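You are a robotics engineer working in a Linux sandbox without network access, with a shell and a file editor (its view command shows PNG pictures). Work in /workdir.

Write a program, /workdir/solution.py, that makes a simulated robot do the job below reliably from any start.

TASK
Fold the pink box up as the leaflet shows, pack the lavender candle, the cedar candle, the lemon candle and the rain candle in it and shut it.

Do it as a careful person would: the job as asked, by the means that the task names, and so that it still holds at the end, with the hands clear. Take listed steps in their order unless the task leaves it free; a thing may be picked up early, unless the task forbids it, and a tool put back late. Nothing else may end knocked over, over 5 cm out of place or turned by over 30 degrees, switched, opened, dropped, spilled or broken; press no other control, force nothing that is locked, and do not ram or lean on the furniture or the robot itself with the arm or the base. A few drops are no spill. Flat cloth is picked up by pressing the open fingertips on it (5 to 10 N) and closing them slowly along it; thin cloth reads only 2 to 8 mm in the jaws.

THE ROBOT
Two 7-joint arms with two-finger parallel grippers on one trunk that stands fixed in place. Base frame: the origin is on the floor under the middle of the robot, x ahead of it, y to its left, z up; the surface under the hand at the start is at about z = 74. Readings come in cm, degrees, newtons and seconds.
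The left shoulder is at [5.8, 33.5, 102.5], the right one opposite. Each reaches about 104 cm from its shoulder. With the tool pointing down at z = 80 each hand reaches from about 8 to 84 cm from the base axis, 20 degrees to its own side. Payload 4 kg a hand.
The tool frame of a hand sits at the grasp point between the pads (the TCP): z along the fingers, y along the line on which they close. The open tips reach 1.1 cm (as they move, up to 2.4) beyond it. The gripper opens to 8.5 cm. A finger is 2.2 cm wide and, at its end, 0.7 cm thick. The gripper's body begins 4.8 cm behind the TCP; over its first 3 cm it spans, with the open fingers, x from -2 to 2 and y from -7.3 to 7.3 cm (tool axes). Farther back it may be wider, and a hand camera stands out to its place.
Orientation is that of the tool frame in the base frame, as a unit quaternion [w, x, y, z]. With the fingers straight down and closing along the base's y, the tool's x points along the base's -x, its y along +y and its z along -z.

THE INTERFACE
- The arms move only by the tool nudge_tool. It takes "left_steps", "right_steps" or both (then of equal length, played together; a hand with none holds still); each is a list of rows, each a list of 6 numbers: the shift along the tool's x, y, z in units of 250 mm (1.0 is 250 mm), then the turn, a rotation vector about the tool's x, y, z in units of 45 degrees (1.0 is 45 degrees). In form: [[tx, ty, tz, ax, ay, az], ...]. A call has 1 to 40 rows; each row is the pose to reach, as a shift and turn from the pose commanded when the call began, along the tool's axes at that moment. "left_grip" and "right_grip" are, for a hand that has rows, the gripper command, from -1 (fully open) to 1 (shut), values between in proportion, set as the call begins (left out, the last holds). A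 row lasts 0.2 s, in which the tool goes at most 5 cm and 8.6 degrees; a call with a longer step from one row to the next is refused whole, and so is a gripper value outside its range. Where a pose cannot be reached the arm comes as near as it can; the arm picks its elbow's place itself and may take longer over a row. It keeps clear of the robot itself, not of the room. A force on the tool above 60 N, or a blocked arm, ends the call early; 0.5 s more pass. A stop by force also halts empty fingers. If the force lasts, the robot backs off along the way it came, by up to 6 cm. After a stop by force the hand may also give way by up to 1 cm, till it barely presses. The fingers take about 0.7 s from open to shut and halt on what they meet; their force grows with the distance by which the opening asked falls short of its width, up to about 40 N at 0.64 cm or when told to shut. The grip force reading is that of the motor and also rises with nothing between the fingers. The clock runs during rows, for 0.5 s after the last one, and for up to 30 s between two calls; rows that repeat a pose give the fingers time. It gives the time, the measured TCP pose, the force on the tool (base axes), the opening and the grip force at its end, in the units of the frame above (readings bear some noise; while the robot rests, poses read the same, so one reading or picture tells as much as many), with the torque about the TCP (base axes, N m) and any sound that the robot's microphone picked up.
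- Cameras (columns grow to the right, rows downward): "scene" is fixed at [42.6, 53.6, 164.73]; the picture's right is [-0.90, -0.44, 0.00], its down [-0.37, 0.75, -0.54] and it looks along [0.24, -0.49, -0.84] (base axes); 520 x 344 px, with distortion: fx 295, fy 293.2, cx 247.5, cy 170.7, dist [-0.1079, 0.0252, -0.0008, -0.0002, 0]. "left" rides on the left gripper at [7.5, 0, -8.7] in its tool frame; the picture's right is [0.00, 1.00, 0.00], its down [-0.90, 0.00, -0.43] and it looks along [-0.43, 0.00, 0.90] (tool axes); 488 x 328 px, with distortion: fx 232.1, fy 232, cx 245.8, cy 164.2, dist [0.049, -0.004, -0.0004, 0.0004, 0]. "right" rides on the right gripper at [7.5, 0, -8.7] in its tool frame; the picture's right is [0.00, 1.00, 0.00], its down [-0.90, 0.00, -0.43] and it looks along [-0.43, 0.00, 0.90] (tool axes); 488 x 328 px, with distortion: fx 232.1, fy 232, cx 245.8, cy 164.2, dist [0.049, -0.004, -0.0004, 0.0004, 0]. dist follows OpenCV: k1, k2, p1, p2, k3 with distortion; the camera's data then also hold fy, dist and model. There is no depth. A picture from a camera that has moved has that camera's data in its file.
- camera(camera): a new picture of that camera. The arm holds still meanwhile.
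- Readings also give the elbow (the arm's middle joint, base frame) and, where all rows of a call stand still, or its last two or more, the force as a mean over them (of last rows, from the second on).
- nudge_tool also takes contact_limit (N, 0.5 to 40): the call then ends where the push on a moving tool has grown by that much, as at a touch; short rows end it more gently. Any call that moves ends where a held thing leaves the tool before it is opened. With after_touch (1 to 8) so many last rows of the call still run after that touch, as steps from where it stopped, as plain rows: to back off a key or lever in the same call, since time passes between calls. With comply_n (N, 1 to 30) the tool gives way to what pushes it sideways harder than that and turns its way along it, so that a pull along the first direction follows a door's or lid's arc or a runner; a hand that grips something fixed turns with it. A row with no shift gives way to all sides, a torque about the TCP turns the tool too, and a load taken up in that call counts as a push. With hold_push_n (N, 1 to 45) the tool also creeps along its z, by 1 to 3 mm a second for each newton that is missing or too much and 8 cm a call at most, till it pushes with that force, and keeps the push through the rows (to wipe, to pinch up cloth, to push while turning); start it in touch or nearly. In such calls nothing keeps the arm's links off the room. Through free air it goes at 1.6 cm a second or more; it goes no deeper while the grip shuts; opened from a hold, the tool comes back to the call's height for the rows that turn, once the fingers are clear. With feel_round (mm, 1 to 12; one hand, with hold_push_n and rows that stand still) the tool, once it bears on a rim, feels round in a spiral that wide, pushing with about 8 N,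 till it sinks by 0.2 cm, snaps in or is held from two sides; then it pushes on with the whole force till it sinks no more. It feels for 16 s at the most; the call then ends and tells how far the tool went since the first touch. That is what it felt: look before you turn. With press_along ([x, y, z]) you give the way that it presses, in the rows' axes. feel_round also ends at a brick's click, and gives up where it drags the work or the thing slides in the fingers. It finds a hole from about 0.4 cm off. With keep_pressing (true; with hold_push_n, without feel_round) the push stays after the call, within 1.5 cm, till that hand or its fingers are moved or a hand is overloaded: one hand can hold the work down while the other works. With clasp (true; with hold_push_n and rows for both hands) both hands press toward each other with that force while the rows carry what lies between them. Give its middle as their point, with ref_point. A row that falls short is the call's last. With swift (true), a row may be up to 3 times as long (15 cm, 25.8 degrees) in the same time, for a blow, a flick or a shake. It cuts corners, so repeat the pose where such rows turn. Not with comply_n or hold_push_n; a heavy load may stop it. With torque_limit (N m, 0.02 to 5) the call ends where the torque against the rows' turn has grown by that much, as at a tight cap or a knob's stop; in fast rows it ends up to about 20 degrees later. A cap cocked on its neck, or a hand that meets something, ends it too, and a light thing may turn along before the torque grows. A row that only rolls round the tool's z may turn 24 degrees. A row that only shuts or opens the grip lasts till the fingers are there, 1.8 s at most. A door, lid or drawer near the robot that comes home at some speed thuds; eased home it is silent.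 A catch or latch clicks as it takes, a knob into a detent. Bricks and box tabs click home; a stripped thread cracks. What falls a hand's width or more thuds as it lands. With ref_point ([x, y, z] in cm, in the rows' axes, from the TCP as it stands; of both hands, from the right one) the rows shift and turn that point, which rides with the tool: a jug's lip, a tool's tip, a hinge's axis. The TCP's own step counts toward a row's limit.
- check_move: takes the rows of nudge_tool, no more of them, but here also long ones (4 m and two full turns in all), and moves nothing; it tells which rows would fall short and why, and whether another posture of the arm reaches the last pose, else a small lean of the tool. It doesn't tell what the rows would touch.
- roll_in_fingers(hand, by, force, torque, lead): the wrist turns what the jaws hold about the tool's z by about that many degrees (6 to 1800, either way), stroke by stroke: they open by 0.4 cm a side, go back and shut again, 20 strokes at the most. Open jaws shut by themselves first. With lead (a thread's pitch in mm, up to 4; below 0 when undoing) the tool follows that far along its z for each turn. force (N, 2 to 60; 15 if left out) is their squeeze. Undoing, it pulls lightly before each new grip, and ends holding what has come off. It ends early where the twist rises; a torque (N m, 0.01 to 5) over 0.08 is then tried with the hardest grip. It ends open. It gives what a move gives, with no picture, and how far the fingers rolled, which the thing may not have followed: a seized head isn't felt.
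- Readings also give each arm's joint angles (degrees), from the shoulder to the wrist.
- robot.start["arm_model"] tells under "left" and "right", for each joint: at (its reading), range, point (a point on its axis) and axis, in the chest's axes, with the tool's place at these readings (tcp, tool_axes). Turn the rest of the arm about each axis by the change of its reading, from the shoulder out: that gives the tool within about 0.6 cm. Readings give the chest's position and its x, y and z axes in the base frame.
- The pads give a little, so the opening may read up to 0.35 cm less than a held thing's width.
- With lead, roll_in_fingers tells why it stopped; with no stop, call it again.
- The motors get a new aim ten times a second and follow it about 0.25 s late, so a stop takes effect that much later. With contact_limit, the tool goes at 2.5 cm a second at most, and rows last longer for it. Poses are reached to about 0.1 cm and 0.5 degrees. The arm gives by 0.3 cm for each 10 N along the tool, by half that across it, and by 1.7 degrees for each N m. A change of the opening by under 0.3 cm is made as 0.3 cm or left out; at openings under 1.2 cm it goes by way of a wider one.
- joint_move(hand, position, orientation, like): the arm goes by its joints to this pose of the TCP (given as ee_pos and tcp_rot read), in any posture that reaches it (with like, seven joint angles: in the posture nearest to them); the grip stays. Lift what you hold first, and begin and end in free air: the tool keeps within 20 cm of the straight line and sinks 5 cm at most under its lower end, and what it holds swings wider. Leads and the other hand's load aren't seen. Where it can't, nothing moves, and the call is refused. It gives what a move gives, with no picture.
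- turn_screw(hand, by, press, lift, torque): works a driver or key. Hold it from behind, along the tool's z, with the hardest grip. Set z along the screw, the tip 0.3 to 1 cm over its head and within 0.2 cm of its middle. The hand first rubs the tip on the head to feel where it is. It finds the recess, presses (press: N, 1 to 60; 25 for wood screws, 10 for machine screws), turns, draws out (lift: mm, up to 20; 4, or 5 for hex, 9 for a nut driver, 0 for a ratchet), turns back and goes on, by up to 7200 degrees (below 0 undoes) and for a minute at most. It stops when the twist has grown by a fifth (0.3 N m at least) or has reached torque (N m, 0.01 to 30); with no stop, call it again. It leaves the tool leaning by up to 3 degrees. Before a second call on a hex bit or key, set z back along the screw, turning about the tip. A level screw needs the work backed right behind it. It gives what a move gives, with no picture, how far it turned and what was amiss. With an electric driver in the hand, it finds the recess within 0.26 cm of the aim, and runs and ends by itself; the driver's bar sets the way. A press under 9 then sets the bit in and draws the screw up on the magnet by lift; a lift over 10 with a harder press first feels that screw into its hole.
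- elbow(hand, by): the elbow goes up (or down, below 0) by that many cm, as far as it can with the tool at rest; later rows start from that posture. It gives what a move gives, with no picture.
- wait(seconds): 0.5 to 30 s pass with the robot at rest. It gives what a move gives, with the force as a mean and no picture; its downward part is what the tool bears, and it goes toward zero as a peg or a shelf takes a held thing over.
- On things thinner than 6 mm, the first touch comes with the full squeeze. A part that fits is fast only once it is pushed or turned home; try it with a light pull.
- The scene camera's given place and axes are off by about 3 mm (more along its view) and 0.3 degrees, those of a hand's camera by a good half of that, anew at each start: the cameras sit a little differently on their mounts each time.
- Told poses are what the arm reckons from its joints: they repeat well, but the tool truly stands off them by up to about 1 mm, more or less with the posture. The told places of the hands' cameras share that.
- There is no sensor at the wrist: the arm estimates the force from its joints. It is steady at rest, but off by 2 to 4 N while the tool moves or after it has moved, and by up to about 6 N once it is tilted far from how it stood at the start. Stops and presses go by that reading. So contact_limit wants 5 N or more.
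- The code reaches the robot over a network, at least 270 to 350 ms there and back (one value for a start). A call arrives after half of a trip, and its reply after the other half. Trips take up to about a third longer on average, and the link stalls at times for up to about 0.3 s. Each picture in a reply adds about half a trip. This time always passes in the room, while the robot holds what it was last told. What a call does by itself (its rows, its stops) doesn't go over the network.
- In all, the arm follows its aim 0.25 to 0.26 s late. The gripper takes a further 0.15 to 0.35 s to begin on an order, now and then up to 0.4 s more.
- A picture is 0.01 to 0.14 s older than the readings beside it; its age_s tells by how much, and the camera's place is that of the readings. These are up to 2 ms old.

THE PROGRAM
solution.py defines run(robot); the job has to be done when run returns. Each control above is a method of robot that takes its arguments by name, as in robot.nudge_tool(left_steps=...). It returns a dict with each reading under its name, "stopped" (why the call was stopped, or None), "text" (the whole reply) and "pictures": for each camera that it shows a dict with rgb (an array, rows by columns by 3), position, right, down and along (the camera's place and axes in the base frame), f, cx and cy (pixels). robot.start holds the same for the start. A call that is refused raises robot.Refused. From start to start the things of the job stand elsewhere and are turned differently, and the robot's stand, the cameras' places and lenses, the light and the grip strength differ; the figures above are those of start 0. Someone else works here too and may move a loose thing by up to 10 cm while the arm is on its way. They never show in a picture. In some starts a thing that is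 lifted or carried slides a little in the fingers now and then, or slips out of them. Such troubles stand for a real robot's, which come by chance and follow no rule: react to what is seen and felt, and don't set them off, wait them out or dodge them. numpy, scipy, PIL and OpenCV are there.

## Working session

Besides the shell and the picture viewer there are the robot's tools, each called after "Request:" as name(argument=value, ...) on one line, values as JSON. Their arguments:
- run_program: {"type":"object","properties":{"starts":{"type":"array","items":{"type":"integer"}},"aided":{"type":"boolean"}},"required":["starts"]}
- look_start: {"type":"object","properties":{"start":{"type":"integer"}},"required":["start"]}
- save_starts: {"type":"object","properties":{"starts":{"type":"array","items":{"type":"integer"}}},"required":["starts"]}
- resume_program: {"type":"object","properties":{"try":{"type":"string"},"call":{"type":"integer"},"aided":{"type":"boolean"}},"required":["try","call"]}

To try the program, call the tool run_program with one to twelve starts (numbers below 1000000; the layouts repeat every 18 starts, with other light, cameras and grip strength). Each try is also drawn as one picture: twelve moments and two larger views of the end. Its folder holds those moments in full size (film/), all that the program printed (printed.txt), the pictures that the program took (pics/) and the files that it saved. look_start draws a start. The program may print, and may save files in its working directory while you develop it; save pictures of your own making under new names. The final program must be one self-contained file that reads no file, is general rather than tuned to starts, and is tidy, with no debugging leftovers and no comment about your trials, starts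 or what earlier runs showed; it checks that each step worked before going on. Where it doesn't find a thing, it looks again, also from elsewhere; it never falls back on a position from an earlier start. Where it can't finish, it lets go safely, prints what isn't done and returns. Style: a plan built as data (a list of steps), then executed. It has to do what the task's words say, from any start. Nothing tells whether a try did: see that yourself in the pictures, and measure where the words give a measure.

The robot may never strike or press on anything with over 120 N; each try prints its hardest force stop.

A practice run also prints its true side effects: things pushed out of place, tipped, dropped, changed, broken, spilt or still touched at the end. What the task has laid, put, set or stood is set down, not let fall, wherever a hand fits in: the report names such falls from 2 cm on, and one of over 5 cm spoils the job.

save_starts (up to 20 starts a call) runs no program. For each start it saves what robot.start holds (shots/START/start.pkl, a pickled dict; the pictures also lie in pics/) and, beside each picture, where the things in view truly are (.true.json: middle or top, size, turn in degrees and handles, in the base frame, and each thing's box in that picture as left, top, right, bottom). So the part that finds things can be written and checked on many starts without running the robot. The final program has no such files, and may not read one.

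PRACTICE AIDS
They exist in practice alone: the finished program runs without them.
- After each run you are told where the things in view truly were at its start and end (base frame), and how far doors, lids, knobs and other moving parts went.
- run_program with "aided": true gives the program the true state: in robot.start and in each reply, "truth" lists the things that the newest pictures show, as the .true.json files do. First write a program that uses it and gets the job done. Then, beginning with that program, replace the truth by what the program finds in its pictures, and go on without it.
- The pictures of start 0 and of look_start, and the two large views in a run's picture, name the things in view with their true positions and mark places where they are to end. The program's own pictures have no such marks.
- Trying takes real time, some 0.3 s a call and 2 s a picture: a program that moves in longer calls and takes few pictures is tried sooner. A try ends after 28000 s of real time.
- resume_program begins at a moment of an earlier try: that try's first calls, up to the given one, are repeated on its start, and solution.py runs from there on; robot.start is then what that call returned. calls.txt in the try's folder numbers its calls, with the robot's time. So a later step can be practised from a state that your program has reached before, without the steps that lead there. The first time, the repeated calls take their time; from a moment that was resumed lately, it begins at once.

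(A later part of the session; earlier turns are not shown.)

```bash
cd /workdir; cat src/1_model.py src/2_vision.py
```

```text
"""Fold a mailer box from its flat blank, pack four candles in it and shut it.

Flat card cannot be lifted off a bare top, so the blank is first dragged until one long side overhangs
the table's edge. One hand then holds the card down while a fingertip of the other creases a panel well
past its place, since the card springs back by about half. Between the steps a jointed model of the box is
fitted to the hand cameras' pictures; it tells where the box lies and whether each fold has taken.

Lengths are in cm and angles in degrees. The box's own frame has its origin under the middle of its base,
x away from the robot, y toward its front wall and z up.
"""
from collections import namedtuple

import cv2
import numpy as np
from scipy.ndimage import gaussian_filter1d, map_coordinates
from scipy.spatial.transform import Rotation

X, Y, Z = np.eye(3)
TABLE = 74.0
CARD = 0.26
NEAR, FAR = -1, 1


# ---------------------------------------------------------------- geometry

def unit(v):
    v = np.asarray(v, float)
    return v / np.linalg.norm(v, axis=-1, keepdims=True)


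def turn(axis, degrees):
    """Rotation matrix about an axis."""
    return cv2.Rodrigues(unit(axis) * np.radians(degrees))[0]


def cos(degrees):
    return np.cos(np.radians(degrees))


def sin(degrees):
    return np.sin(np.radians(degrees))


# ---------------------------------------------------------------- the box

class Panel:
    """A convex piece of the flat blank. Its first edge is the crease that joins it to its parent."""

    def __init__(self, parent, outline, creases=()):
        self.parent = parent
        self.corners = np.array([(x, y, CARD / 2) for x, y in outline])
        sides = np.roll(self.corners, -1, axis=0) - self.corners
        outward = np.cross(unit(sides), Z)
        outward *= np.sign(np.sum(outward * (self.corners - self.corners.mean(0)), axis=1))[:, None]
        self.hinge, self.leaves = self.corners[0], -outward[0]
        self.normals = np.vstack([Z, -Z, outward])
        self.offsets = np.r_[CARD, 0, np.sum(outward * self.corners, axis=1)]
        self.pink = np.array([True, True] + [i == 0 or i in creases for i in range(len(sides))])
        counts = [max(1, round(np.linalg.norm(side) / 0.6)) for side in sides]
        self.points = np.array([corner + side * (i + 0.5) / n
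                                for corner, side, n in zip(self.corners, sides, counts) for i in range(n)])
        self.tangents = np.repeat(unit(sides), counts, axis=0)


def strip(x0, y0, x1, y1):
    """Outline between two lines across the blank, given by their half widths and their places."""
    return [(-x0, y0), (x0, y0), (x1, y1), (-x1, y1)]


def side_name(side):
    return 'near side' if side == NEAR else 'far side'


def ear_name(side, end):
    return ('near ' if side == NEAR else 'far ') + ('front ear' if end > 0 else 'back ear')


def wing_name(side):
    return 'near wing' if side == NEAR else 'far wing'


def blank():
    panels = {
        'base': Panel(None, strip(8.15, -8.65, 8.15, 8.65), creases=(1, 2, 3)),
        'front wall': Panel('base', strip(8.2, 8.65, 8.2, 13.75), creases=(2,)),
        'wall top': Panel('front wall', strip(7.9, 13.75, 7.9, 14.43), creases=(2,)),
        'inner wall': Panel('wall top', strip(7.9, 14.43, 7.62, 19.43)),
        'back wall': Panel('base', strip(8.2, -8.65, 8.2, -13.8), creases=(2,)),
        'lid': Panel('back wall', strip(7.75, -13.8, 7.75, -30.1), creases=(1, 2, 3)),
        'flap': Panel('lid', strip(7.2, -30.1, 6.1, -34.45)),
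    }
    side = [(8.15, -8.35), (8.15, 8.35), (13.3, 8.35), (13.3, -8.35)]
    ear = [(8.45, 8.35), (13.1, 8.35), (13.1, 12.25), (12.1, 14.23), (8.45, 14.23)]
    wing = [(7.75, -29.5), (7.75, -14.5), (8.9, -14.85), (10.2, -16), (11.2, -17.3), (12, -19.2), (12, -27.9)]
    for s in (NEAR, FAR):
        panels[side_name(s)] = Panel('base', [(s * x, y) for x, y in side], creases=(1, 3))
        panels[wing_name(s)] = Panel('lid', [(s * x, y) for x, y in wing])
        for end in (1, -1):
            panels[ear_name(s, end)] = Panel(side_name(s), [(s * x, end * y) for x, y in ear])
    return panels


PANELS = blank()
CREASES = [name for name in PANELS if name != 'base']


class Box:
    """Where the box lies on the table and how far each of its creases is folded."""

    def __init__(self, x, y, yaw, folds=None):
        self.x, self.y, self.yaw = x, y, yaw
        self.folds = dict(folds or dict.fromkeys(CREASES, 0.0))
        self.origin, self.axes = np.array([x, y, TABLE]), turn(Z, yaw)

    def __getitem__(self, crease):
        return self.folds[crease]

    def at(self, point):
        """A point of the box's frame in the robot's base frame."""
        return self.origin + np.asarray(point, float) @ self.axes.T

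    def local(self, point):
        return (np.asarray(point, float) - self.origin) @ self.axes

    def moved(self, dx, dy, dyaw):
        return Box(self.x + dx, self.y + dy, self.yaw + dyaw, self.folds)

    def folded(self, folds):
        return Box(self.x, self.y, self.yaw, {**self.folds, **folds})

    def frames(self):
        """For each panel, the rotation and shift that take it from the flat blank to its place."""
        frames = {'base': (self.axes, self.origin)}
        for name in CREASES:
            panel = PANELS[name]
            axes, origin = frames[panel.parent]
            fold = turn(np.cross(panel.leaves, Z), self.folds[name])
            frames[name] = (axes @ fold, origin + axes @ (panel.hinge - fold @ panel.hinge))
        return frames

    def cast(self, eye, rays):
        """For each ray from the eye, how far off it meets the box and whether it meets a pink face there."""
        shape, rays = rays.shape[:-1], rays.reshape(-1, 3).astype(np.float32)
        depth, pink = np.full(len(rays), np.inf, np.float32), np.zeros(len(rays), np.float32)
        for name, (axes, origin) in self.frames().items():
            panel = PANELS[name]
            corners = unit(panel.corners @ axes.T + origin - eye)
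            middle = unit(corners.mean(0))
            near = np.flatnonzero(rays @ middle >= np.cos(np.arccos((corners @ middle).min()) + 0.03))
            normals = panel.normals @ axes.T
            slope = normals.astype(np.float32) @ rays[near].T + 1e-9
            reach = (panel.offsets + normals @ (origin - eye)).astype(np.float32)[:, None] / slope
            entries = np.where(slope < 0, reach, 0)
            entry = entries.max(0)
            hit = (entry < np.where(slope > 0, reach, np.inf).min(0)) & (entry < depth[near])
            depth[near[hit]], pink[near[hit]] = entry[hit], panel.pink[entries[:, hit].argmax(0)]
        return depth.reshape(shape), pink.reshape(shape)


def family(names):
    """These panels and all that hang on them."""
    found = set(names)
    for name in CREASES:
        if PANELS[name].parent in found:
            found.add(name)
    return found


# ---------------------------------------------------------------- pictures

class View:
    """A picture of a hand camera, undistorted and white-balanced on the grey table."""

    def __init__(self, picture, mount):
        self.mount = mount
        self.told_eye = np.array(picture['position'], float)
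        self.told_axes = Rotation.from_matrix(np.column_stack([picture[k] for k in ('right', 'down', 'along')])).as_matrix()
        self.focal = np.array([picture['f'], picture.get('fy', picture['f'])])
        self.centre = np.array([picture['cx'], picture['cy']])
        lens = np.array([[self.focal[0], 0, self.centre[0]], [0, self.focal[1], self.centre[1]], [0, 0, 1]])
        rgb = cv2.undistort(np.asarray(picture['rgb'], np.float32), lens, np.array(picture.get('dist', [0] * 5), float))
        self.rgb = rgb * self._balance(rgb)
        red, green, blue = np.moveaxis(self.rgb, 2, 0)
        magenta = cv2.GaussianBlur(red + blue - 2 * green, (0, 0), 0.5)
        dark = cv2.morphologyEx(np.uint8(self.rgb.max(2) < 55), cv2.MORPH_OPEN, np.ones((7, 7)))
        purple = cv2.morphologyEx(np.uint8((blue > red - 5) & (magenta > 35)), cv2.MORPH_OPEN, np.ones((3, 3)))
        self.dark = np.float32(cv2.dilate(dark, np.ones((3, 3)), borderType=cv2.BORDER_CONSTANT, borderValue=1))
        self.hidden = np.float32(cv2.dilate(dark | purple, np.ones((7, 7))))
        self.pink = np.clip(magenta / 50, 0, 1)
        self.hue, self.saturation, self.value = np.moveaxis(cv2.cvtColor(self.rgb, cv2.COLOR_RGB2HSV), 2, 0)
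        self.grey = np.float32((self.saturation < 0.15) & (self.value > 65) & (self.value < 175))

    def _balance(self, rgb):
        """Gains that bring the table to a neutral grey of a set brightness."""
        rows, columns = np.mgrid[0:rgb.shape[0]:3, 0:rgb.shape[1]:3]
        colours = rgb[rows, columns]
        spots = self.on_level(np.dstack([columns, rows]), TABLE)
        greyish = (colours.max(2) > 65) & (np.ptp(colours, axis=2) < 0.2 * colours.max(2))
        table = greyish & (spots[..., 0] > 50) & (spots[..., 0] < 82) & (abs(spots[..., 1]) < 62)
        if table.sum() < 100:
            return np.ones(3, np.float32)
        grey = np.median(colours[table], axis=0)
        return np.float32(130 / grey)

    @property
    def eye(self):
        return self.told_eye + self.told_axes @ self.mount[:3]

    @property
    def axes(self):
        return self.told_axes @ cv2.Rodrigues(np.radians(self.mount[3:]))[0]

    def project(self, points):
        local = (points - self.eye) @ self.axes
        return local[..., :2] / np.maximum(local[..., 2:], 0.1) * self.focal + self.centre

    def rays(self, pixels):
        flat = (pixels - self.centre) / self.focal
        return unit(np.concatenate([flat, np.ones_like(flat[..., :1])], axis=-1) @ self.axes.T)

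    def on_level(self, pixels, z):
        """Where the rays through these pixels meet the level z."""
        rays = self.rays(pixels)
        return self.eye + rays * (z - self.eye[2]) / np.minimum(rays[..., 2:], -1e-3)

    def sample(self, image, pixels, outside=0.0):
        return map_coordinates(image, [pixels[..., 1], pixels[..., 0]], order=1, cval=outside)

    def sees(self, pixels):
        return self.sample(self.hidden, pixels, outside=1.0) < 0.01


def ground(xs, ys, z):
    """A level grid of points, with x along its rows' index."""
    x, y = np.meshgrid(xs, ys, indexing='ij')
    return np.dstack([x, y, np.full(x.shape, z)])


# ---------------------------------------------------------------- fitting the box to pictures

Match = namedtuple('Match', 'view panel points normals target weight found')


def place_roughly(views, box, yaws):
    """The shift and turn on the table under which the box's pink best covers the pink that is seen."""
    cell, reach, half = 0.5, 40, 100
    span = np.arange(-half, half + 1) * cell
    wide = np.arange(-half - reach, half + reach + 1) * cell
    layers = []
    for view in views:
        pixels = view.project(ground(box.x + wide, box.y + wide, TABLE))
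        seen = np.float32((view.sample(view.pink, pixels) - 0.5) * view.sees(pixels))
        layers.append((seen, box.cast(view.eye, unit(ground(box.x + span, box.y + span, TABLE) - view.eye))[1]))
    best = (-np.inf, box)
    for yaw in yaws:
        spin = cv2.getRotationMatrix2D((half, half), yaw, 1)
        score = sum(cv2.matchTemplate(seen, cv2.warpAffine(model, spin, model.shape), cv2.TM_CCORR)
                    for seen, model in layers)
        spot = np.array(np.unravel_index(score.argmax(), score.shape))
        if score.max() > best[0]:
            best = (score.max(), box.moved(*(spot - reach) * cell, yaw))
    return best[1]


def match_edges(view, box, names, reach):
    """Across each visible edge of these panels, slide the model's colour profile along the picture's."""
    step, half = 0.5, 8
    frames = box.frames()
    names = [name for name in PANELS if name in names]
    panel = np.concatenate([[name] * len(PANELS[name].points) for name in names])
    flat = np.vstack([PANELS[name].points for name in names])
    points = np.vstack([PANELS[name].points @ frames[name][0].T + frames[name][1] for name in names])
    tangents = np.vstack([PANELS[name].tangents @ frames[name][0].T for name in names])
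    pixels = view.project(points)
    along = view.project(points + 0.1 * tangents) - pixels
    normals = unit(along[:, ::-1] * [1, -1] + 1e-9)
    free = box.cast(view.eye, unit(points - view.eye))[0] > np.linalg.norm(points - view.eye, axis=1) - 0.8
    keep = free & view.sees(pixels + 4 * normals) & view.sees(pixels - 4 * normals)
    panel, flat, pixels, normals = panel[keep], flat[keep], pixels[keep], normals[keep]

    def across(count, spacing=step):
        return pixels[:, None] + normals[:, None] * (np.arange(-count, count + 1) * spacing)[:, None]

    model = box.cast(view.eye, view.rays(across(2 * half, step / 2)))[1]
    model = gaussian_filter1d(model, 1.0 / (step / 2), axis=1, order=1, mode='nearest')[:, ::2] * 2
    model *= np.hanning(2 * half + 3)[1:-1] ** 0.5
    shifts = int(reach / step) + 1
    line = across(half + shifts)
    seen = gaussian_filter1d(view.sample(view.pink, line), 1.0, axis=1, order=1, mode='nearest') * view.sees(line)
    energy = np.sum(model ** 2, axis=1)
    windows = np.lib.stride_tricks.sliding_window_view(seen, 2 * half + 1, axis=1)
    score = np.einsum('nsk,nk->ns', windows, model) / (energy[:, None] + 1e-6)
    best = (np.minimum(score, 1.5) * (1 - 0.3 * np.linspace(-1, 1, score.shape[1]) ** 2))[:, 1:-1].argmax(1) + 1
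    before, peak, after = (score[np.arange(len(best)), best + k] for k in (-1, 0, 1))
    shift = (best - shifts + np.clip(0.5 * (after - before) / np.maximum(2 * peak - before - after, 1e-3), -1, 1)) * step
    sharp = energy > 0.02
    return Match(view, panel[sharp], flat[sharp], normals[sharp], (pixels + normals * shift[:, None])[sharp],
                 np.minimum(energy / 0.1, 1)[sharp], np.clip((peak[sharp] - 0.2) / 0.4, 0, 1))


def misfit(match, frames):
    """How far, in pixels, each matched edge point of the model lies from where it was found."""
    points = np.empty_like(match.points)
    for name in set(match.panel):
        own = match.panel == name
        points[own] = match.points[own] @ frames[name][0].T + frames[name][1]
    return np.sum((match.view.project(points) - match.target) * match.normals, axis=1)


def refine(views, box, slack, ignored=(), mounts=(), reaches=(7, 4, 2.5, 2)):
    """Adjust the box's place, its creases (each by about its slack) and the given camera mounts to the edges."""
    creases = [name for name in slack if name not in ignored]
    prior = np.r_[3, 3, 6, [slack[name] for name in creases], np.tile([0.17] * 6, len(mounts))]
    start = np.r_[box.x, box.y, box.yaw, [box[name] for name in creases], np.ravel(mounts)]
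    mean = np.r_[start[:3 + len(creases)], np.zeros(6 * len(mounts))]

    def build(values):
        for i, mount in enumerate(mounts):
            mount[:] = values[3 + len(creases) + 6 * i:][:6]
        return Box(*values[:3], {**box.folds, **dict(zip(creases, values[3:]))})

    def misfits(values):
        frames = build(values).frames()
        return np.concatenate([misfit(match, frames) for match in matches])

    values = start
    for reach in reaches:
        matches = [match_edges(view, build(values), set(PANELS) - set(ignored), reach) for view in views]
        trust = np.concatenate([match.weight * match.found for match in matches])
        error = misfits(values)
        slopes = np.column_stack([(misfits(values + 0.01 * e) - error) / 0.01 for e in np.eye(len(values))])
        change = np.zeros(len(values))
        for scale in np.geomspace(reach, reach / 3.5, 5):
            weighted = slopes.T * (trust / (1 + ((error + slopes @ change) / scale) ** 2) ** 2)
            change = np.linalg.solve(weighted @ slopes + np.diag(prior ** -2), (mean - values) / prior ** 2 - weighted @ error)
        values = values + change
    return build(values)


def support(views, box, names, reach=1.5):
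    """How many edge points of these panels the pictures bear out, and how many they could."""
    matches = [match_edges(view, box, names, reach) for view in views]
    return sum(m.weight @ m.found for m in matches), sum(m.weight.sum() for m in matches)


def merit(views, box, names):
    found, possible = support(views, box, names, reach=2.5)
    return found - 0.4 * possible


def scan(views, box, crease, low, high):
    """The fold of one crease, within a range, that the pictures bear out best."""
    angles = np.arange(low, high + 1, 3.0)
    merits = [merit(views, box.folded({crease: angle}), family([crease])) for angle in angles]
    return angles[gaussian_filter1d(merits, 0.8).argmax()]


def borne_out(views, box, names=PANELS):
    """The share of the box's visible edges that the pictures bear out."""
    found, possible = support(views, box, names)
    return found / max(possible, 40)


def fit_box(views, box, expected):
    """Fit the box anew after a step that should have left these creases at about these folds."""
    loose = family(expected)
    steady = set(PANELS) - loose
    slack = {name: 3.0 for name in CREASES if box[name] > 5}
    placed = refine(views, box.folded(expected), slack, loose)
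    if borne_out(views, placed, steady) < 0.65:
        other = refine(views, place_roughly(views, box.folded(expected), range(-24, 25, 4)), slack, loose)
        placed = max(placed, other, key=lambda guess: borne_out(views, guess, steady))
    guesses = [placed]
    if len(expected) > 1:
        guesses.append(placed.folded({name: box[name] for name in expected}))
    for i, guess in enumerate(guesses):
        for name in expected:
            guess = guess.folded({name: scan(views, guess, name, 0, 120)})
        guesses[i] = refine(views, guess, {**slack, **dict.fromkeys(expected, 6.0)}, reaches=(4, 2.5, 2))
    return max(guesses, key=lambda guess: merit(views, guess, PANELS))


# ---------------------------------------------------------------- the candles and the table's edge

CANDLE_HUES = {'lavender': (255, 300), 'cedar': (75, 150), 'lemon': (41, 65), 'rain': (200, 240)}
LABEL_RADIUS, CANDLE_HEIGHT = 2.25, 3.4
ROUND = np.array([(cos(a), sin(a)) for a in range(0, 360, 10)])


def fit_label(view, contour):
    """The middle of a candle's round label from its outline in a picture; None if that is not such a disc."""
    hull = cv2.polylines(np.zeros(view.dark.shape, np.uint8), [cv2.convexHull(contour)], True, 1)
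    pixels = cv2.findContours(hull, cv2.RETR_EXTERNAL, cv2.CHAIN_APPROX_NONE)[0][0][:, 0].astype(float)
    outline = view.on_level(pixels, TABLE + CANDLE_HEIGHT)[:, :2]
    free = outline[view.sample(view.dark, pixels) < 0.01]
    if len(free) < 30 or not 0.6 < cv2.contourArea(np.float32(outline)) / (np.pi * LABEL_RADIUS ** 2) < 1.5:
        return None
    middle = outline.mean(0)
    for scale in (2, 1, 0.5, 0.3, 0.2, 0.2):
        ways, error = unit(free - middle), np.linalg.norm(free - middle, axis=1) - LABEL_RADIUS
        weighted = ways.T / (1 + (error / scale) ** 2)
        middle = middle + np.linalg.solve(weighted @ ways + 0.01 * np.eye(2), weighted @ error)
    on_circle = abs(error) < 0.3
    covered = np.unique((ways[on_circle] @ ROUND.T).argmax(1))
    return middle if on_circle.mean() > 0.7 and len(covered) >= 22 else None


def find_candle(views, name):
    """The foot of a candle, from the camera that looks most nearly down on its label; None if none sees that."""
    low, high = CANDLE_HUES[name]
    sightings = []
    for view in views:
        chroma = view.saturation * view.value
        coloured = np.uint8((view.hue > low) & (view.hue < high) & (view.saturation > 0.25) & (view.value > 60))
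        _, labels = cv2.connectedComponents(coloured)
        for label in np.flatnonzero(np.bincount(labels.ravel())[1:] > 100) + 1:
            blob = labels == label
            vivid = np.uint8(blob & (chroma > 0.55 * np.percentile(chroma[blob], 80)))
            for contour in cv2.findContours(vivid, cv2.RETR_EXTERNAL, cv2.CHAIN_APPROX_NONE)[0]:
                middle = fit_label(view, contour) if len(contour) > 30 else None
                if middle is not None:
                    sightings.append(np.r_[middle, TABLE, np.linalg.norm(middle - view.eye[:2])])
    return min(sightings, key=lambda sighting: sighting[3])[:3] if sightings else None


def find_edge(views):
    """The table's front edge, where its grey ends against the wooden floor: its x at y = 0 and its slope."""
    xs, ys, run = np.arange(38, 66, 0.1), np.arange(-50, 51.0), 12
    points = []
    for view in views:
        pixels = view.project(ground(xs, ys, TABLE))
        wood = view.sample(np.float32((view.hue > 15) & (view.hue < 45) & (view.saturation > 0.2)), pixels)
        grey = view.sample(view.grey, pixels)
        before, after = (np.lib.stride_tricks.sliding_window_view(image, run, axis=0).mean(2) for image in (wood, grey))
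        step = before[:-run] + after[run:]
        points += [(xs[i + run], y) for i, y, best in zip(step.argmax(0), ys, step.max(0))
                   if best > 1.7 and xs[i + run] < view.eye[0] - 3]
    if len(points) < 20:
        return None
    x, y = np.array(points).T
    terms, line = np.column_stack([np.ones_like(y), y]), np.array([np.median(x), 0])
    for scale in (2, 1, 0.5, 0.3):
        weighted = terms.T / (1 + ((x - terms @ line) / scale) ** 2) ** 2
        line = np.linalg.solve(weighted @ terms + np.diag([0, 300]), weighted @ x)
    return line


def is_bare(views, spot):
    """Whether some picture shows bare table all round this spot."""
    patch = spot + np.array([(*(radius * way), 0) for radius in (2, 4, 6) for way in ROUND])
    return any(view.sample(view.grey, view.project(patch)).mean() > 0.97 for view in views)
```

```bash
cd /workdir; cat src/3_hands.py; cat my/build.py my/tail.py
```

```text
# ---------------------------------------------------------------- the hands

HANDS = ('left', 'right')
OUTWARD = {'left': 1, 'right': -1}
OTHER = {'left': 'right', 'right': 'left'}
OPEN = 8.5
Pose = namedtuple('Pose', 'position axes')


class Trouble(Exception):
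    """A move or a look that did not go as planned; the step may be tried again."""


def tool(x=0, y=0, roll=0):
    """The tool pointing down with its camera on the far side, rolled, then leaned with the wrist toward x and y."""
    return turn(X, -y) @ turn(Y, x) @ turn(Z, roll) @ np.diag([1.0, -1.0, -1.0])


def shifted(pose, by):
    return Pose(pose.position + by, pose.axes)


def wrist(pose):
    return pose.position - 31 * pose.axes[:, 2]


def rotation_between(axes, other):
    """Rotation vector, in degrees about the first axes, that takes them to the other."""
    return Rotation.from_matrix(axes.T @ other).as_rotvec(degrees=True)


def blend(pose, other, share):
    spin = Rotation.from_rotvec(rotation_between(pose.axes, other.axes) * share, degrees=True)
    return Pose(pose.position + (other.position - pose.position) * share, pose.axes @ spin.as_matrix())


def gap(pose, other):
    """Distance and angle between two poses."""
    return np.array([np.linalg.norm(other.position - pose.position), np.linalg.norm(rotation_between(pose.axes, other.axes))])


def fingertip(box, point, lean, width=0.0, aside=0.0):
    """The pose that puts the fingers' ends at a point of the box's frame; aside picks a place across the jaws."""
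    length = np.sqrt(5.75 ** 2 - (width / 2 - 0.57) ** 2) - 3.3
    axes = box.axes @ lean
    return Pose(box.at(point) - axes @ [0, aside, length], axes)


def behind_panel(box, hinge, leaves, length, angle, lean, overlap=1.2, lowest=-np.inf):
    """The pose in which the shut fingers push a panel, folded by this angle, from behind and near its free edge."""
    along, face = leaves * cos(angle) + Z * sin(angle), Z * cos(angle) - leaves * sin(angle)
    axis = np.cross(leaves, Z)
    fingers = unit(lean[:, 2] - axis * (lean[:, 2] @ axis))
    front = np.cross(axis, fingers)
    front *= np.sign(front @ (face - along))
    on_edge = fingers @ face < 0
    contact = np.array([*hinge, CARD / 2]) + length * along - CARD / 2 * face + overlap * (fingers if on_edge else -along)
    tip = contact - front * (abs(front @ lean) @ [0.8, 0.42, 0]) + 0.3 * (fingers - (front if on_edge else face))
    return fingertip(box, (tip[0], tip[1], max(tip[2], lowest)), lean)


class Hands:
    """Both arms, moved through poses given in the base frame."""

    def __init__(self, robot):
        self.robot, self.reply = robot, robot.start
        self.model = robot.start['arm_model']
        self.aim = {hand: self.pose(hand) for hand in HANDS}
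        self.mounts = {hand: np.zeros(6) for hand in HANDS}
        self.sounds = ''

    def pose(self, hand):
        w, x, y, z = self.reply[f'{hand}_tcp_rot']
        return Pose(np.array(self.reply[f'{hand}_ee_pos'], float), Rotation.from_quat([x, y, z, w]).as_matrix())

    def width(self, hand):
        return self.reply[f'{hand}_width']

    def force(self, hand):
        return np.array(self.reply[f'{hand}_contact_force'], float)

    def look(self, hand):
        return View(self.robot.camera(camera=hand)['pictures'][hand], self.mounts[hand])

    def reaches(self, hand, pose):
        """Whether the wrist comes to lie within the arm's length from the shoulder."""
        shoulder = np.add(self.reply['chest position'], self.model[hand]['point'][1])
        return 27 < np.linalg.norm(wrist(pose) - shoulder) < 72.5

    def rolled(self, hand, pose):
        """A way to the pose that rolls the tool in the direction which keeps the last joint nearer its middle."""
        start, model = self.aim[hand], self.model[hand]
        relative = start.axes.T @ pose.axes
        twist = np.degrees(np.arctan2(relative[1, 0] - relative[0, 1], relative[0, 0] + relative[1, 1]))
        sense = np.dot(model['axis'][6], model['tool_axes'][2])
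        twist = min((twist - 360, twist, twist + 360), key=lambda t: abs(self.reply[f'{hand}_joint angles'][6] + sense * t) + 0.1 * abs(t))
        unrolled = Pose(pose.position, pose.axes @ turn(Z, -twist))
        legs = int(abs(twist) // 100) + 1
        way = [blend(start, unrolled, (i + 1) / legs) for i in range(legs)]
        return [Pose(leg.position, leg.axes @ turn(Z, twist * (i + 1) / legs)) for i, leg in enumerate(way)]

    def grip(self, hand, width):
        self.move({hand: [self.aim[hand]] * 2}, grips={hand: width})

    def lift(self, hand, by):
        self.move({hand: [shifted(self.aim[hand], Z * by)]})

    def move(self, ways, pace=4.0, spin=8.0, grips=None, touch=None, loaded=False):
        """Take each hand through its poses, leg by leg together, by pace cm and spin degrees a row at most.

        With touch, the move ends where the push has grown by that many newtons, and True is returned.
        """
        options = {f'{hand}_grip': 1 - 2 * width / OPEN for hand, width in (grips or {}).items()}
        if touch:
            options['contact_limit'] = touch
        rows = self._rows(ways, pace, spin)
        for _ in range(len(rows) + 3):
            if not rows:
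                return False
            batch, before = rows[:self._batch_size(rows)], dict(self.aim)
            stopped = self._send(batch, options)
            if not stopped:
                rows = rows[len(batch):]
                self._check_arrival(batch[-1])
                if 'left' in ways and pace > 1:
                    self._tuck_elbow()
            elif 'held thing' in stopped and not loaded:
                last = min(range(len(batch)), key=lambda i: sum(gap(batch[i][h], self.aim[h]) @ [1, 0.2] for h in batch[i]))
                rows = self._rows({hand: [row.get(hand, before[hand]) for row in rows[last:]] for hand in HANDS}, pace, spin)
            elif touch and 'held thing' not in stopped:
                return True
            else:
                raise Trouble(stopped)
        raise Trouble('the move keeps being stopped')

    def _rows(self, ways, pace, spin):
        rows, start = [], {hand: self.aim[hand] for hand in ways}
        for leg in range(max(len(way) for way in ways.values())):
            end = {hand: way[min(leg, len(way) - 1)] for hand, way in ways.items()}
            count = int(max(max(gap(start[hand], end[hand]) / [pace, spin]) for hand in ways) - 1e-6) + 1
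            rows += [{hand: blend(start[hand], end[hand], (i + 1) / count) for hand in ways} for i in range(count)]
            start = end
        return rows

    def _batch_size(self, rows):
        """How many rows go into one call: it may neither turn a tool too far nor swing the left arm far outward."""
        limit = max(wrist(self.aim['left'])[1] + 8, 36)
        for i, row in enumerate(rows[1:40], 1):
            if any(gap(self.aim[hand], pose)[1] > 120 for hand, pose in row.items()):
                return i
            if 'left' in row and wrist(row['left'])[1] > limit:
                return i
        return min(len(rows), 40)

    def _tuck_elbow(self):
        """Keep the left elbow high and inward, away from the wall beside the table."""
        if self.reply['left_elbow'][1] > 52:
            try:
                self.reply = self.robot.elbow(hand='left', by=12)
            except self.robot.Refused:
                pass

    def _send(self, rows, options):
        steps = {}
        for hand in rows[0]:
            start = self.aim[hand]
            steps[f'{hand}_steps'] = [np.r_[(row[hand].position - start.position) @ start.axes / 25,
                                            rotation_between(start.axes, row[hand].axes) / 45].tolist() for row in rows]
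        try:
            self.reply = self.robot.nudge_tool(**steps, **options)
        except self.robot.Refused as refusal:
            raise Trouble(f'a move was refused: {refusal}') from None
        self.sounds += ' '.join(line for line in self.reply['text'].splitlines() if line.startswith('heard'))
        self.aim.update({hand: self.pose(hand) for hand in HANDS} if self.reply['stopped'] else rows[-1])
        return self.reply['stopped']

    def _check_arrival(self, row):
        for hand, pose in row.items():
            if np.any(gap(pose, self.pose(hand)) > [2.0, 5.0]):
                self.aim[hand] = self.pose(hand)
                raise Trouble(f'the {hand} hand fell short of its pose')

    def take_readings_as_aim(self):
        """In free air, drop any offset that has crept in between the poses asked for and those reached."""
        for hand in HANDS:
            if np.any(gap(self.aim[hand], self.pose(hand)) > [0.2, 0.7]):
                self.aim[hand] = self.pose(hand)
"""build.py final | [cheat] [until=..] [verbose=a,b] [from=RUN:CALL] [goal=..]"""
import sys,glob,json
src=''.join(open(f).read() for f in sorted(glob.glob('/workdir/src/*.py')))
if 'final' not in sys.argv:
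    DEV={}
    for a in sys.argv[1:]:
        k,_,v=a.partition('=')
        if k=='from':
            r,c=v.split(':'); d=glob.glob(f'/workdir/runs/{r}_*')[0]
            S=[json.loads(l) for l in open(d+'/states.txt')]
            DEV['state']=[s for s in S if s['call']==int(c)][-1]; DEV['call']=int(c); print(d,c)
        else: DEV[k]=v.split(',') if k=='verbose' else (v or True)
    src+='\nDEV='+repr(DEV)+open('/workdir/my/tail.py').read()
open('/workdir/solution.py','w').write(src); compile(src,'s','exec')


# ================================================================ development tail
import json, pickle, time
_SHORT={'right side':'near side','left side':'far side','right front ear':'near front ear','left front ear':'far front ear','right back ear':'near back ear','left back ear':'far back ear','lid flap':'flap','right lid wing':'near wing','left lid wing':'far wing'}
_AB=lambda n:''.join(w[0] for w in n.split()).upper() if ' ' in n else n.upper()
class _Spy:
    def __init__(s,robot):
        s.r=robot; s.Refused=robot.Refused; s.start=robot.start; s.n=DEV.get('call',0); s.truth={}; s.pics=[]; s.maxE=0; s.t=0; s.note(robot.start); s.maxF={'left':0,'right':0}
        if not s.start.get('pictures') or 'left' not in s.start['pictures'] or 'right' not in s.start['pictures']:
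            s.start=dict(s.start); s.start['pictures']={h:s.camera(camera=h)['pictures'][h] for h in HANDS}
        if 'arm_model' not in s.start: s.start=dict(s.start,arm_model=DEV['state']['model'])
    def note(s,r):
        for t in r.get('truth',[]) or []: s.truth[t['name']]=t
        s.t=r.get('t',s.t)
    def __getattr__(s,name):
        f=getattr(s.r,name)
        def call(**kw):
            r=f(**kw); s.n+=1; s.note(r)
            if name=='camera': s.pics.append((kw['camera'],r['pictures'][kw['camera']])); return r
            s.maxE=max(s.maxE,r['left_elbow'][1])
            for h in HANDS: s.maxF[h]=max(s.maxF[h],np.linalg.norm(r[h+'_contact_force']))
            ex=[l[:170] for l in r['text'].split('\n') if l and not l.startswith(('t:','left_','right_','chest','left joints','right joints','hardest','stops so far'))]
            if ex and not (len(ex)==1 and 'contact_limit' in kw and not r['stopped']): print(f'   >> {s.n} {name}',ex)
            if DEV.get('verbose') and any(v in getattr(s,'goal','') for v in DEV['verbose']):
                f1=lambda v:'['+' '.join(f'{x:.1f}' for x in v)+']'
                b=_true_box(s,None); loc=(lambda p:b.local(p)) if b else (lambda p:p)
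                now={t['name'] for t in r.get('truth',[]) or []}
                fo=' '.join(f"{_AB(_SHORT.get(n[9:],n[9:]))}={t['now']:.0f}" for n,t in sorted(s.truth.items()) if 'now' in t and abs(t['now'])>1.5 and n in now)
                print(f"    {s.n} {name[:5]} L{f1(loc(r['left_ee_pos']))}F{f1(r['left_contact_force'])}w{r['left_width']:.1f} R{f1(loc(r['right_ee_pos']))}F{f1(r['right_contact_force'])}w{r['right_width']:.1f} E{r['left_elbow'][1]:.0f}", f'({b.x:.1f} {b.y:.1f} {b.yaw:.1f})' if b else '',fo)
            return r
        return call
def _true_box(s,old):
    T=s.truth
    if 'pink box' not in T: return None
    b=T['pink box']; yaw=(b['yaw']+360)%360-180; c=np.array(b['centre'][:2])
    loc={'pink box back wall':(0,-8.65),'pink box front wall':(0,8.65),'pink box right side':(-8.15,0),'pink box left side':(8.15,0)}
    P=[(np.zeros(2),c)]+[(np.array(v),np.array(T[n]['pivot'][:2])) for n,v in loc.items() if n in T and np.linalg.norm(np.array(T[n]['pivot'][:2])-c-turn(Z,yaw)[:2,:2]@v)<0.3]
    if len(P)>=3:
        a=np.array([p[0] for p in P]); w=np.array([p[1] for p in P]); am=a.mean(0); wm=w.mean(0); a=a-am; w=w-wm
        yaw=np.degrees(np.arctan2((a[:,0]*w[:,1]-a[:,1]*w[:,0]).sum(),(a*w).sum())); c=wm-turn(Z,yaw)[:2,:2]@am
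    folds=dict(old.folds) if old else dict.fromkeys(CREASES,0.0)
    for n,t in T.items():
        if 'now' in t and n.startswith('pink box'): folds[_SHORT.get(n[9:],n[9:])]=t['now']
    return Box(c[0],c[1],yaw,folds)
_bx=lambda b:[float(b.x),float(b.y),float(b.yaw),{k:float(v) for k,v in b.folds.items()}]
_observe=Job.observe
def _obs(self,expected):
    s=self.hands.robot; prior=self.box; s.pics=[]; t0=time.process_time()
    try: views=_observe(self,expected); ratio=borne_out(views,self.box)
    except GiveUp:
        views=None; ratio=0
    b=self.box; t=_true_box(s,prior)
    line=f"  #{s.n} t{s.t:.0f} look x{len(s.pics)//2} r{ratio:.2f} cpu{time.process_time()-t0:.1f} E{s.maxE:.0f} F{s.maxF['left']:.0f}/{s.maxF['right']:.0f} ({b.x:.1f} {b.y:.1f} {b.yaw:.1f})"; s.maxE=0; s.maxF={'left':0,'right':0}
    if self.edge is not None: line+=f' in {self.inset(12):.1f}/{self.inset(-32):.1f}'
    if t:
        line+=f' err({b.x-t.x:.2f} {b.y-t.y:.2f} {b.yaw-t.yaw:.1f}) '+' '.join(f'{_AB(n)}={b[n]:.0f}/{t[n]:.0f}' for n in CREASES if n in expected or abs(b[n]-t[n])>3.5 or abs(b[n]-prior[n])>3)
        line+=' '+' '.join(f"{n[:3]}~{np.linalg.norm(p[:2]-s.truth[n+' candle']['centre'][:2]):.1f}" for n,p in self.candles.items() if n+' candle' in s.truth and np.linalg.norm(p[:2]-s.truth[n+' candle']['centre'][:2])>0.35)
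    else: line+=' '+' '.join(f'{_AB(n)}={b[n]:.0f}' for n in CREASES if n in expected or abs(b[n]-prior[n])>3)
    print(line)
    pickle.dump(dict(pics=s.pics,prior=_bx(prior),expected=expected,fit=_bx(b),true=t and _bx(t),mounts=self.hands.mounts,truth=s.truth,goal=s.goal),open(f'look_{s.n:04d}.pkl','wb'))
    if t and DEV.get('cheat'): self.box=t; return views or [View(p,self.hands.mounts[h]) for h,p in s.pics]
    if views is None: raise GiveUp('find the box')
    return views
Job.observe=_obs
_achieve=Job.achieve
def _ach(self,step):
    s=self.hands.robot
    def action(job):
        s.goal=step.goal
        st=dict(call=s.n,step=self.number,box=_bx(self.box),edge=None if self.edge is None else list(map(float,self.edge)),candles={k:list(map(float,v)) for k,v in self.candles.items()},peaks={k:float(v) for k,v in self.peaks.items()},mounts={k:list(map(float,v)) for k,v in self.hands.mounts.items()},sounds=self.hands.sounds,model=self.hands.model,extra={k:v for k,v in vars(self).items() if isinstance(v,(bool,int,float,str))})
        open('states.txt','a').write(json.dumps(st)+'\n')
        print(f'== {s.n} {step.goal}')
        return step.action(job)
    return _achieve(self,step._replace(action=action))
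Job.achieve=_ach
def run(robot):
    spy=_Spy(robot); job=Job(spy); first=0
    st=DEV.get('state')
    if st:
        first=st['step']; job.box=Box(*st['box']); job.edge=st['edge'] and np.array(st['edge']); job.candles={k:np.array(v) for k,v in st['candles'].items()}; job.peaks=st['peaks']; job.hands.sounds=st['sounds']
        vars(job).update(st['extra'])
        for h in HANDS: job.hands.mounts[h][:]=st['mounts'][h]
        if 'goal' in DEV: first=[i for i,p in enumerate(PLAN) if DEV['goal'] in p.goal][0]
        global is_bare
        is_bare=lambda v,s:True
    for number,step in list(enumerate(PLAN))[first:]:
        job.number=number
        try: job.achieve(step)
        except (GiveUp,Trouble) as failure:
            job.back_off(); print(f'Stopped at: {failure}. Not done: {step.goal}'); return
        if number==0: print('edge',job.edge,'mounts',{h:m.round(2).tolist() for h,m in job.hands.mounts.items()},{k:v[:2].round(1).tolist() for k,v in job.candles.items()})
        if DEV.get('until') and DEV['until'] in step.goal: print('until reached',spy.n); return
    print('The box is folded, packed and shut.',spy.n,spy.t)
```

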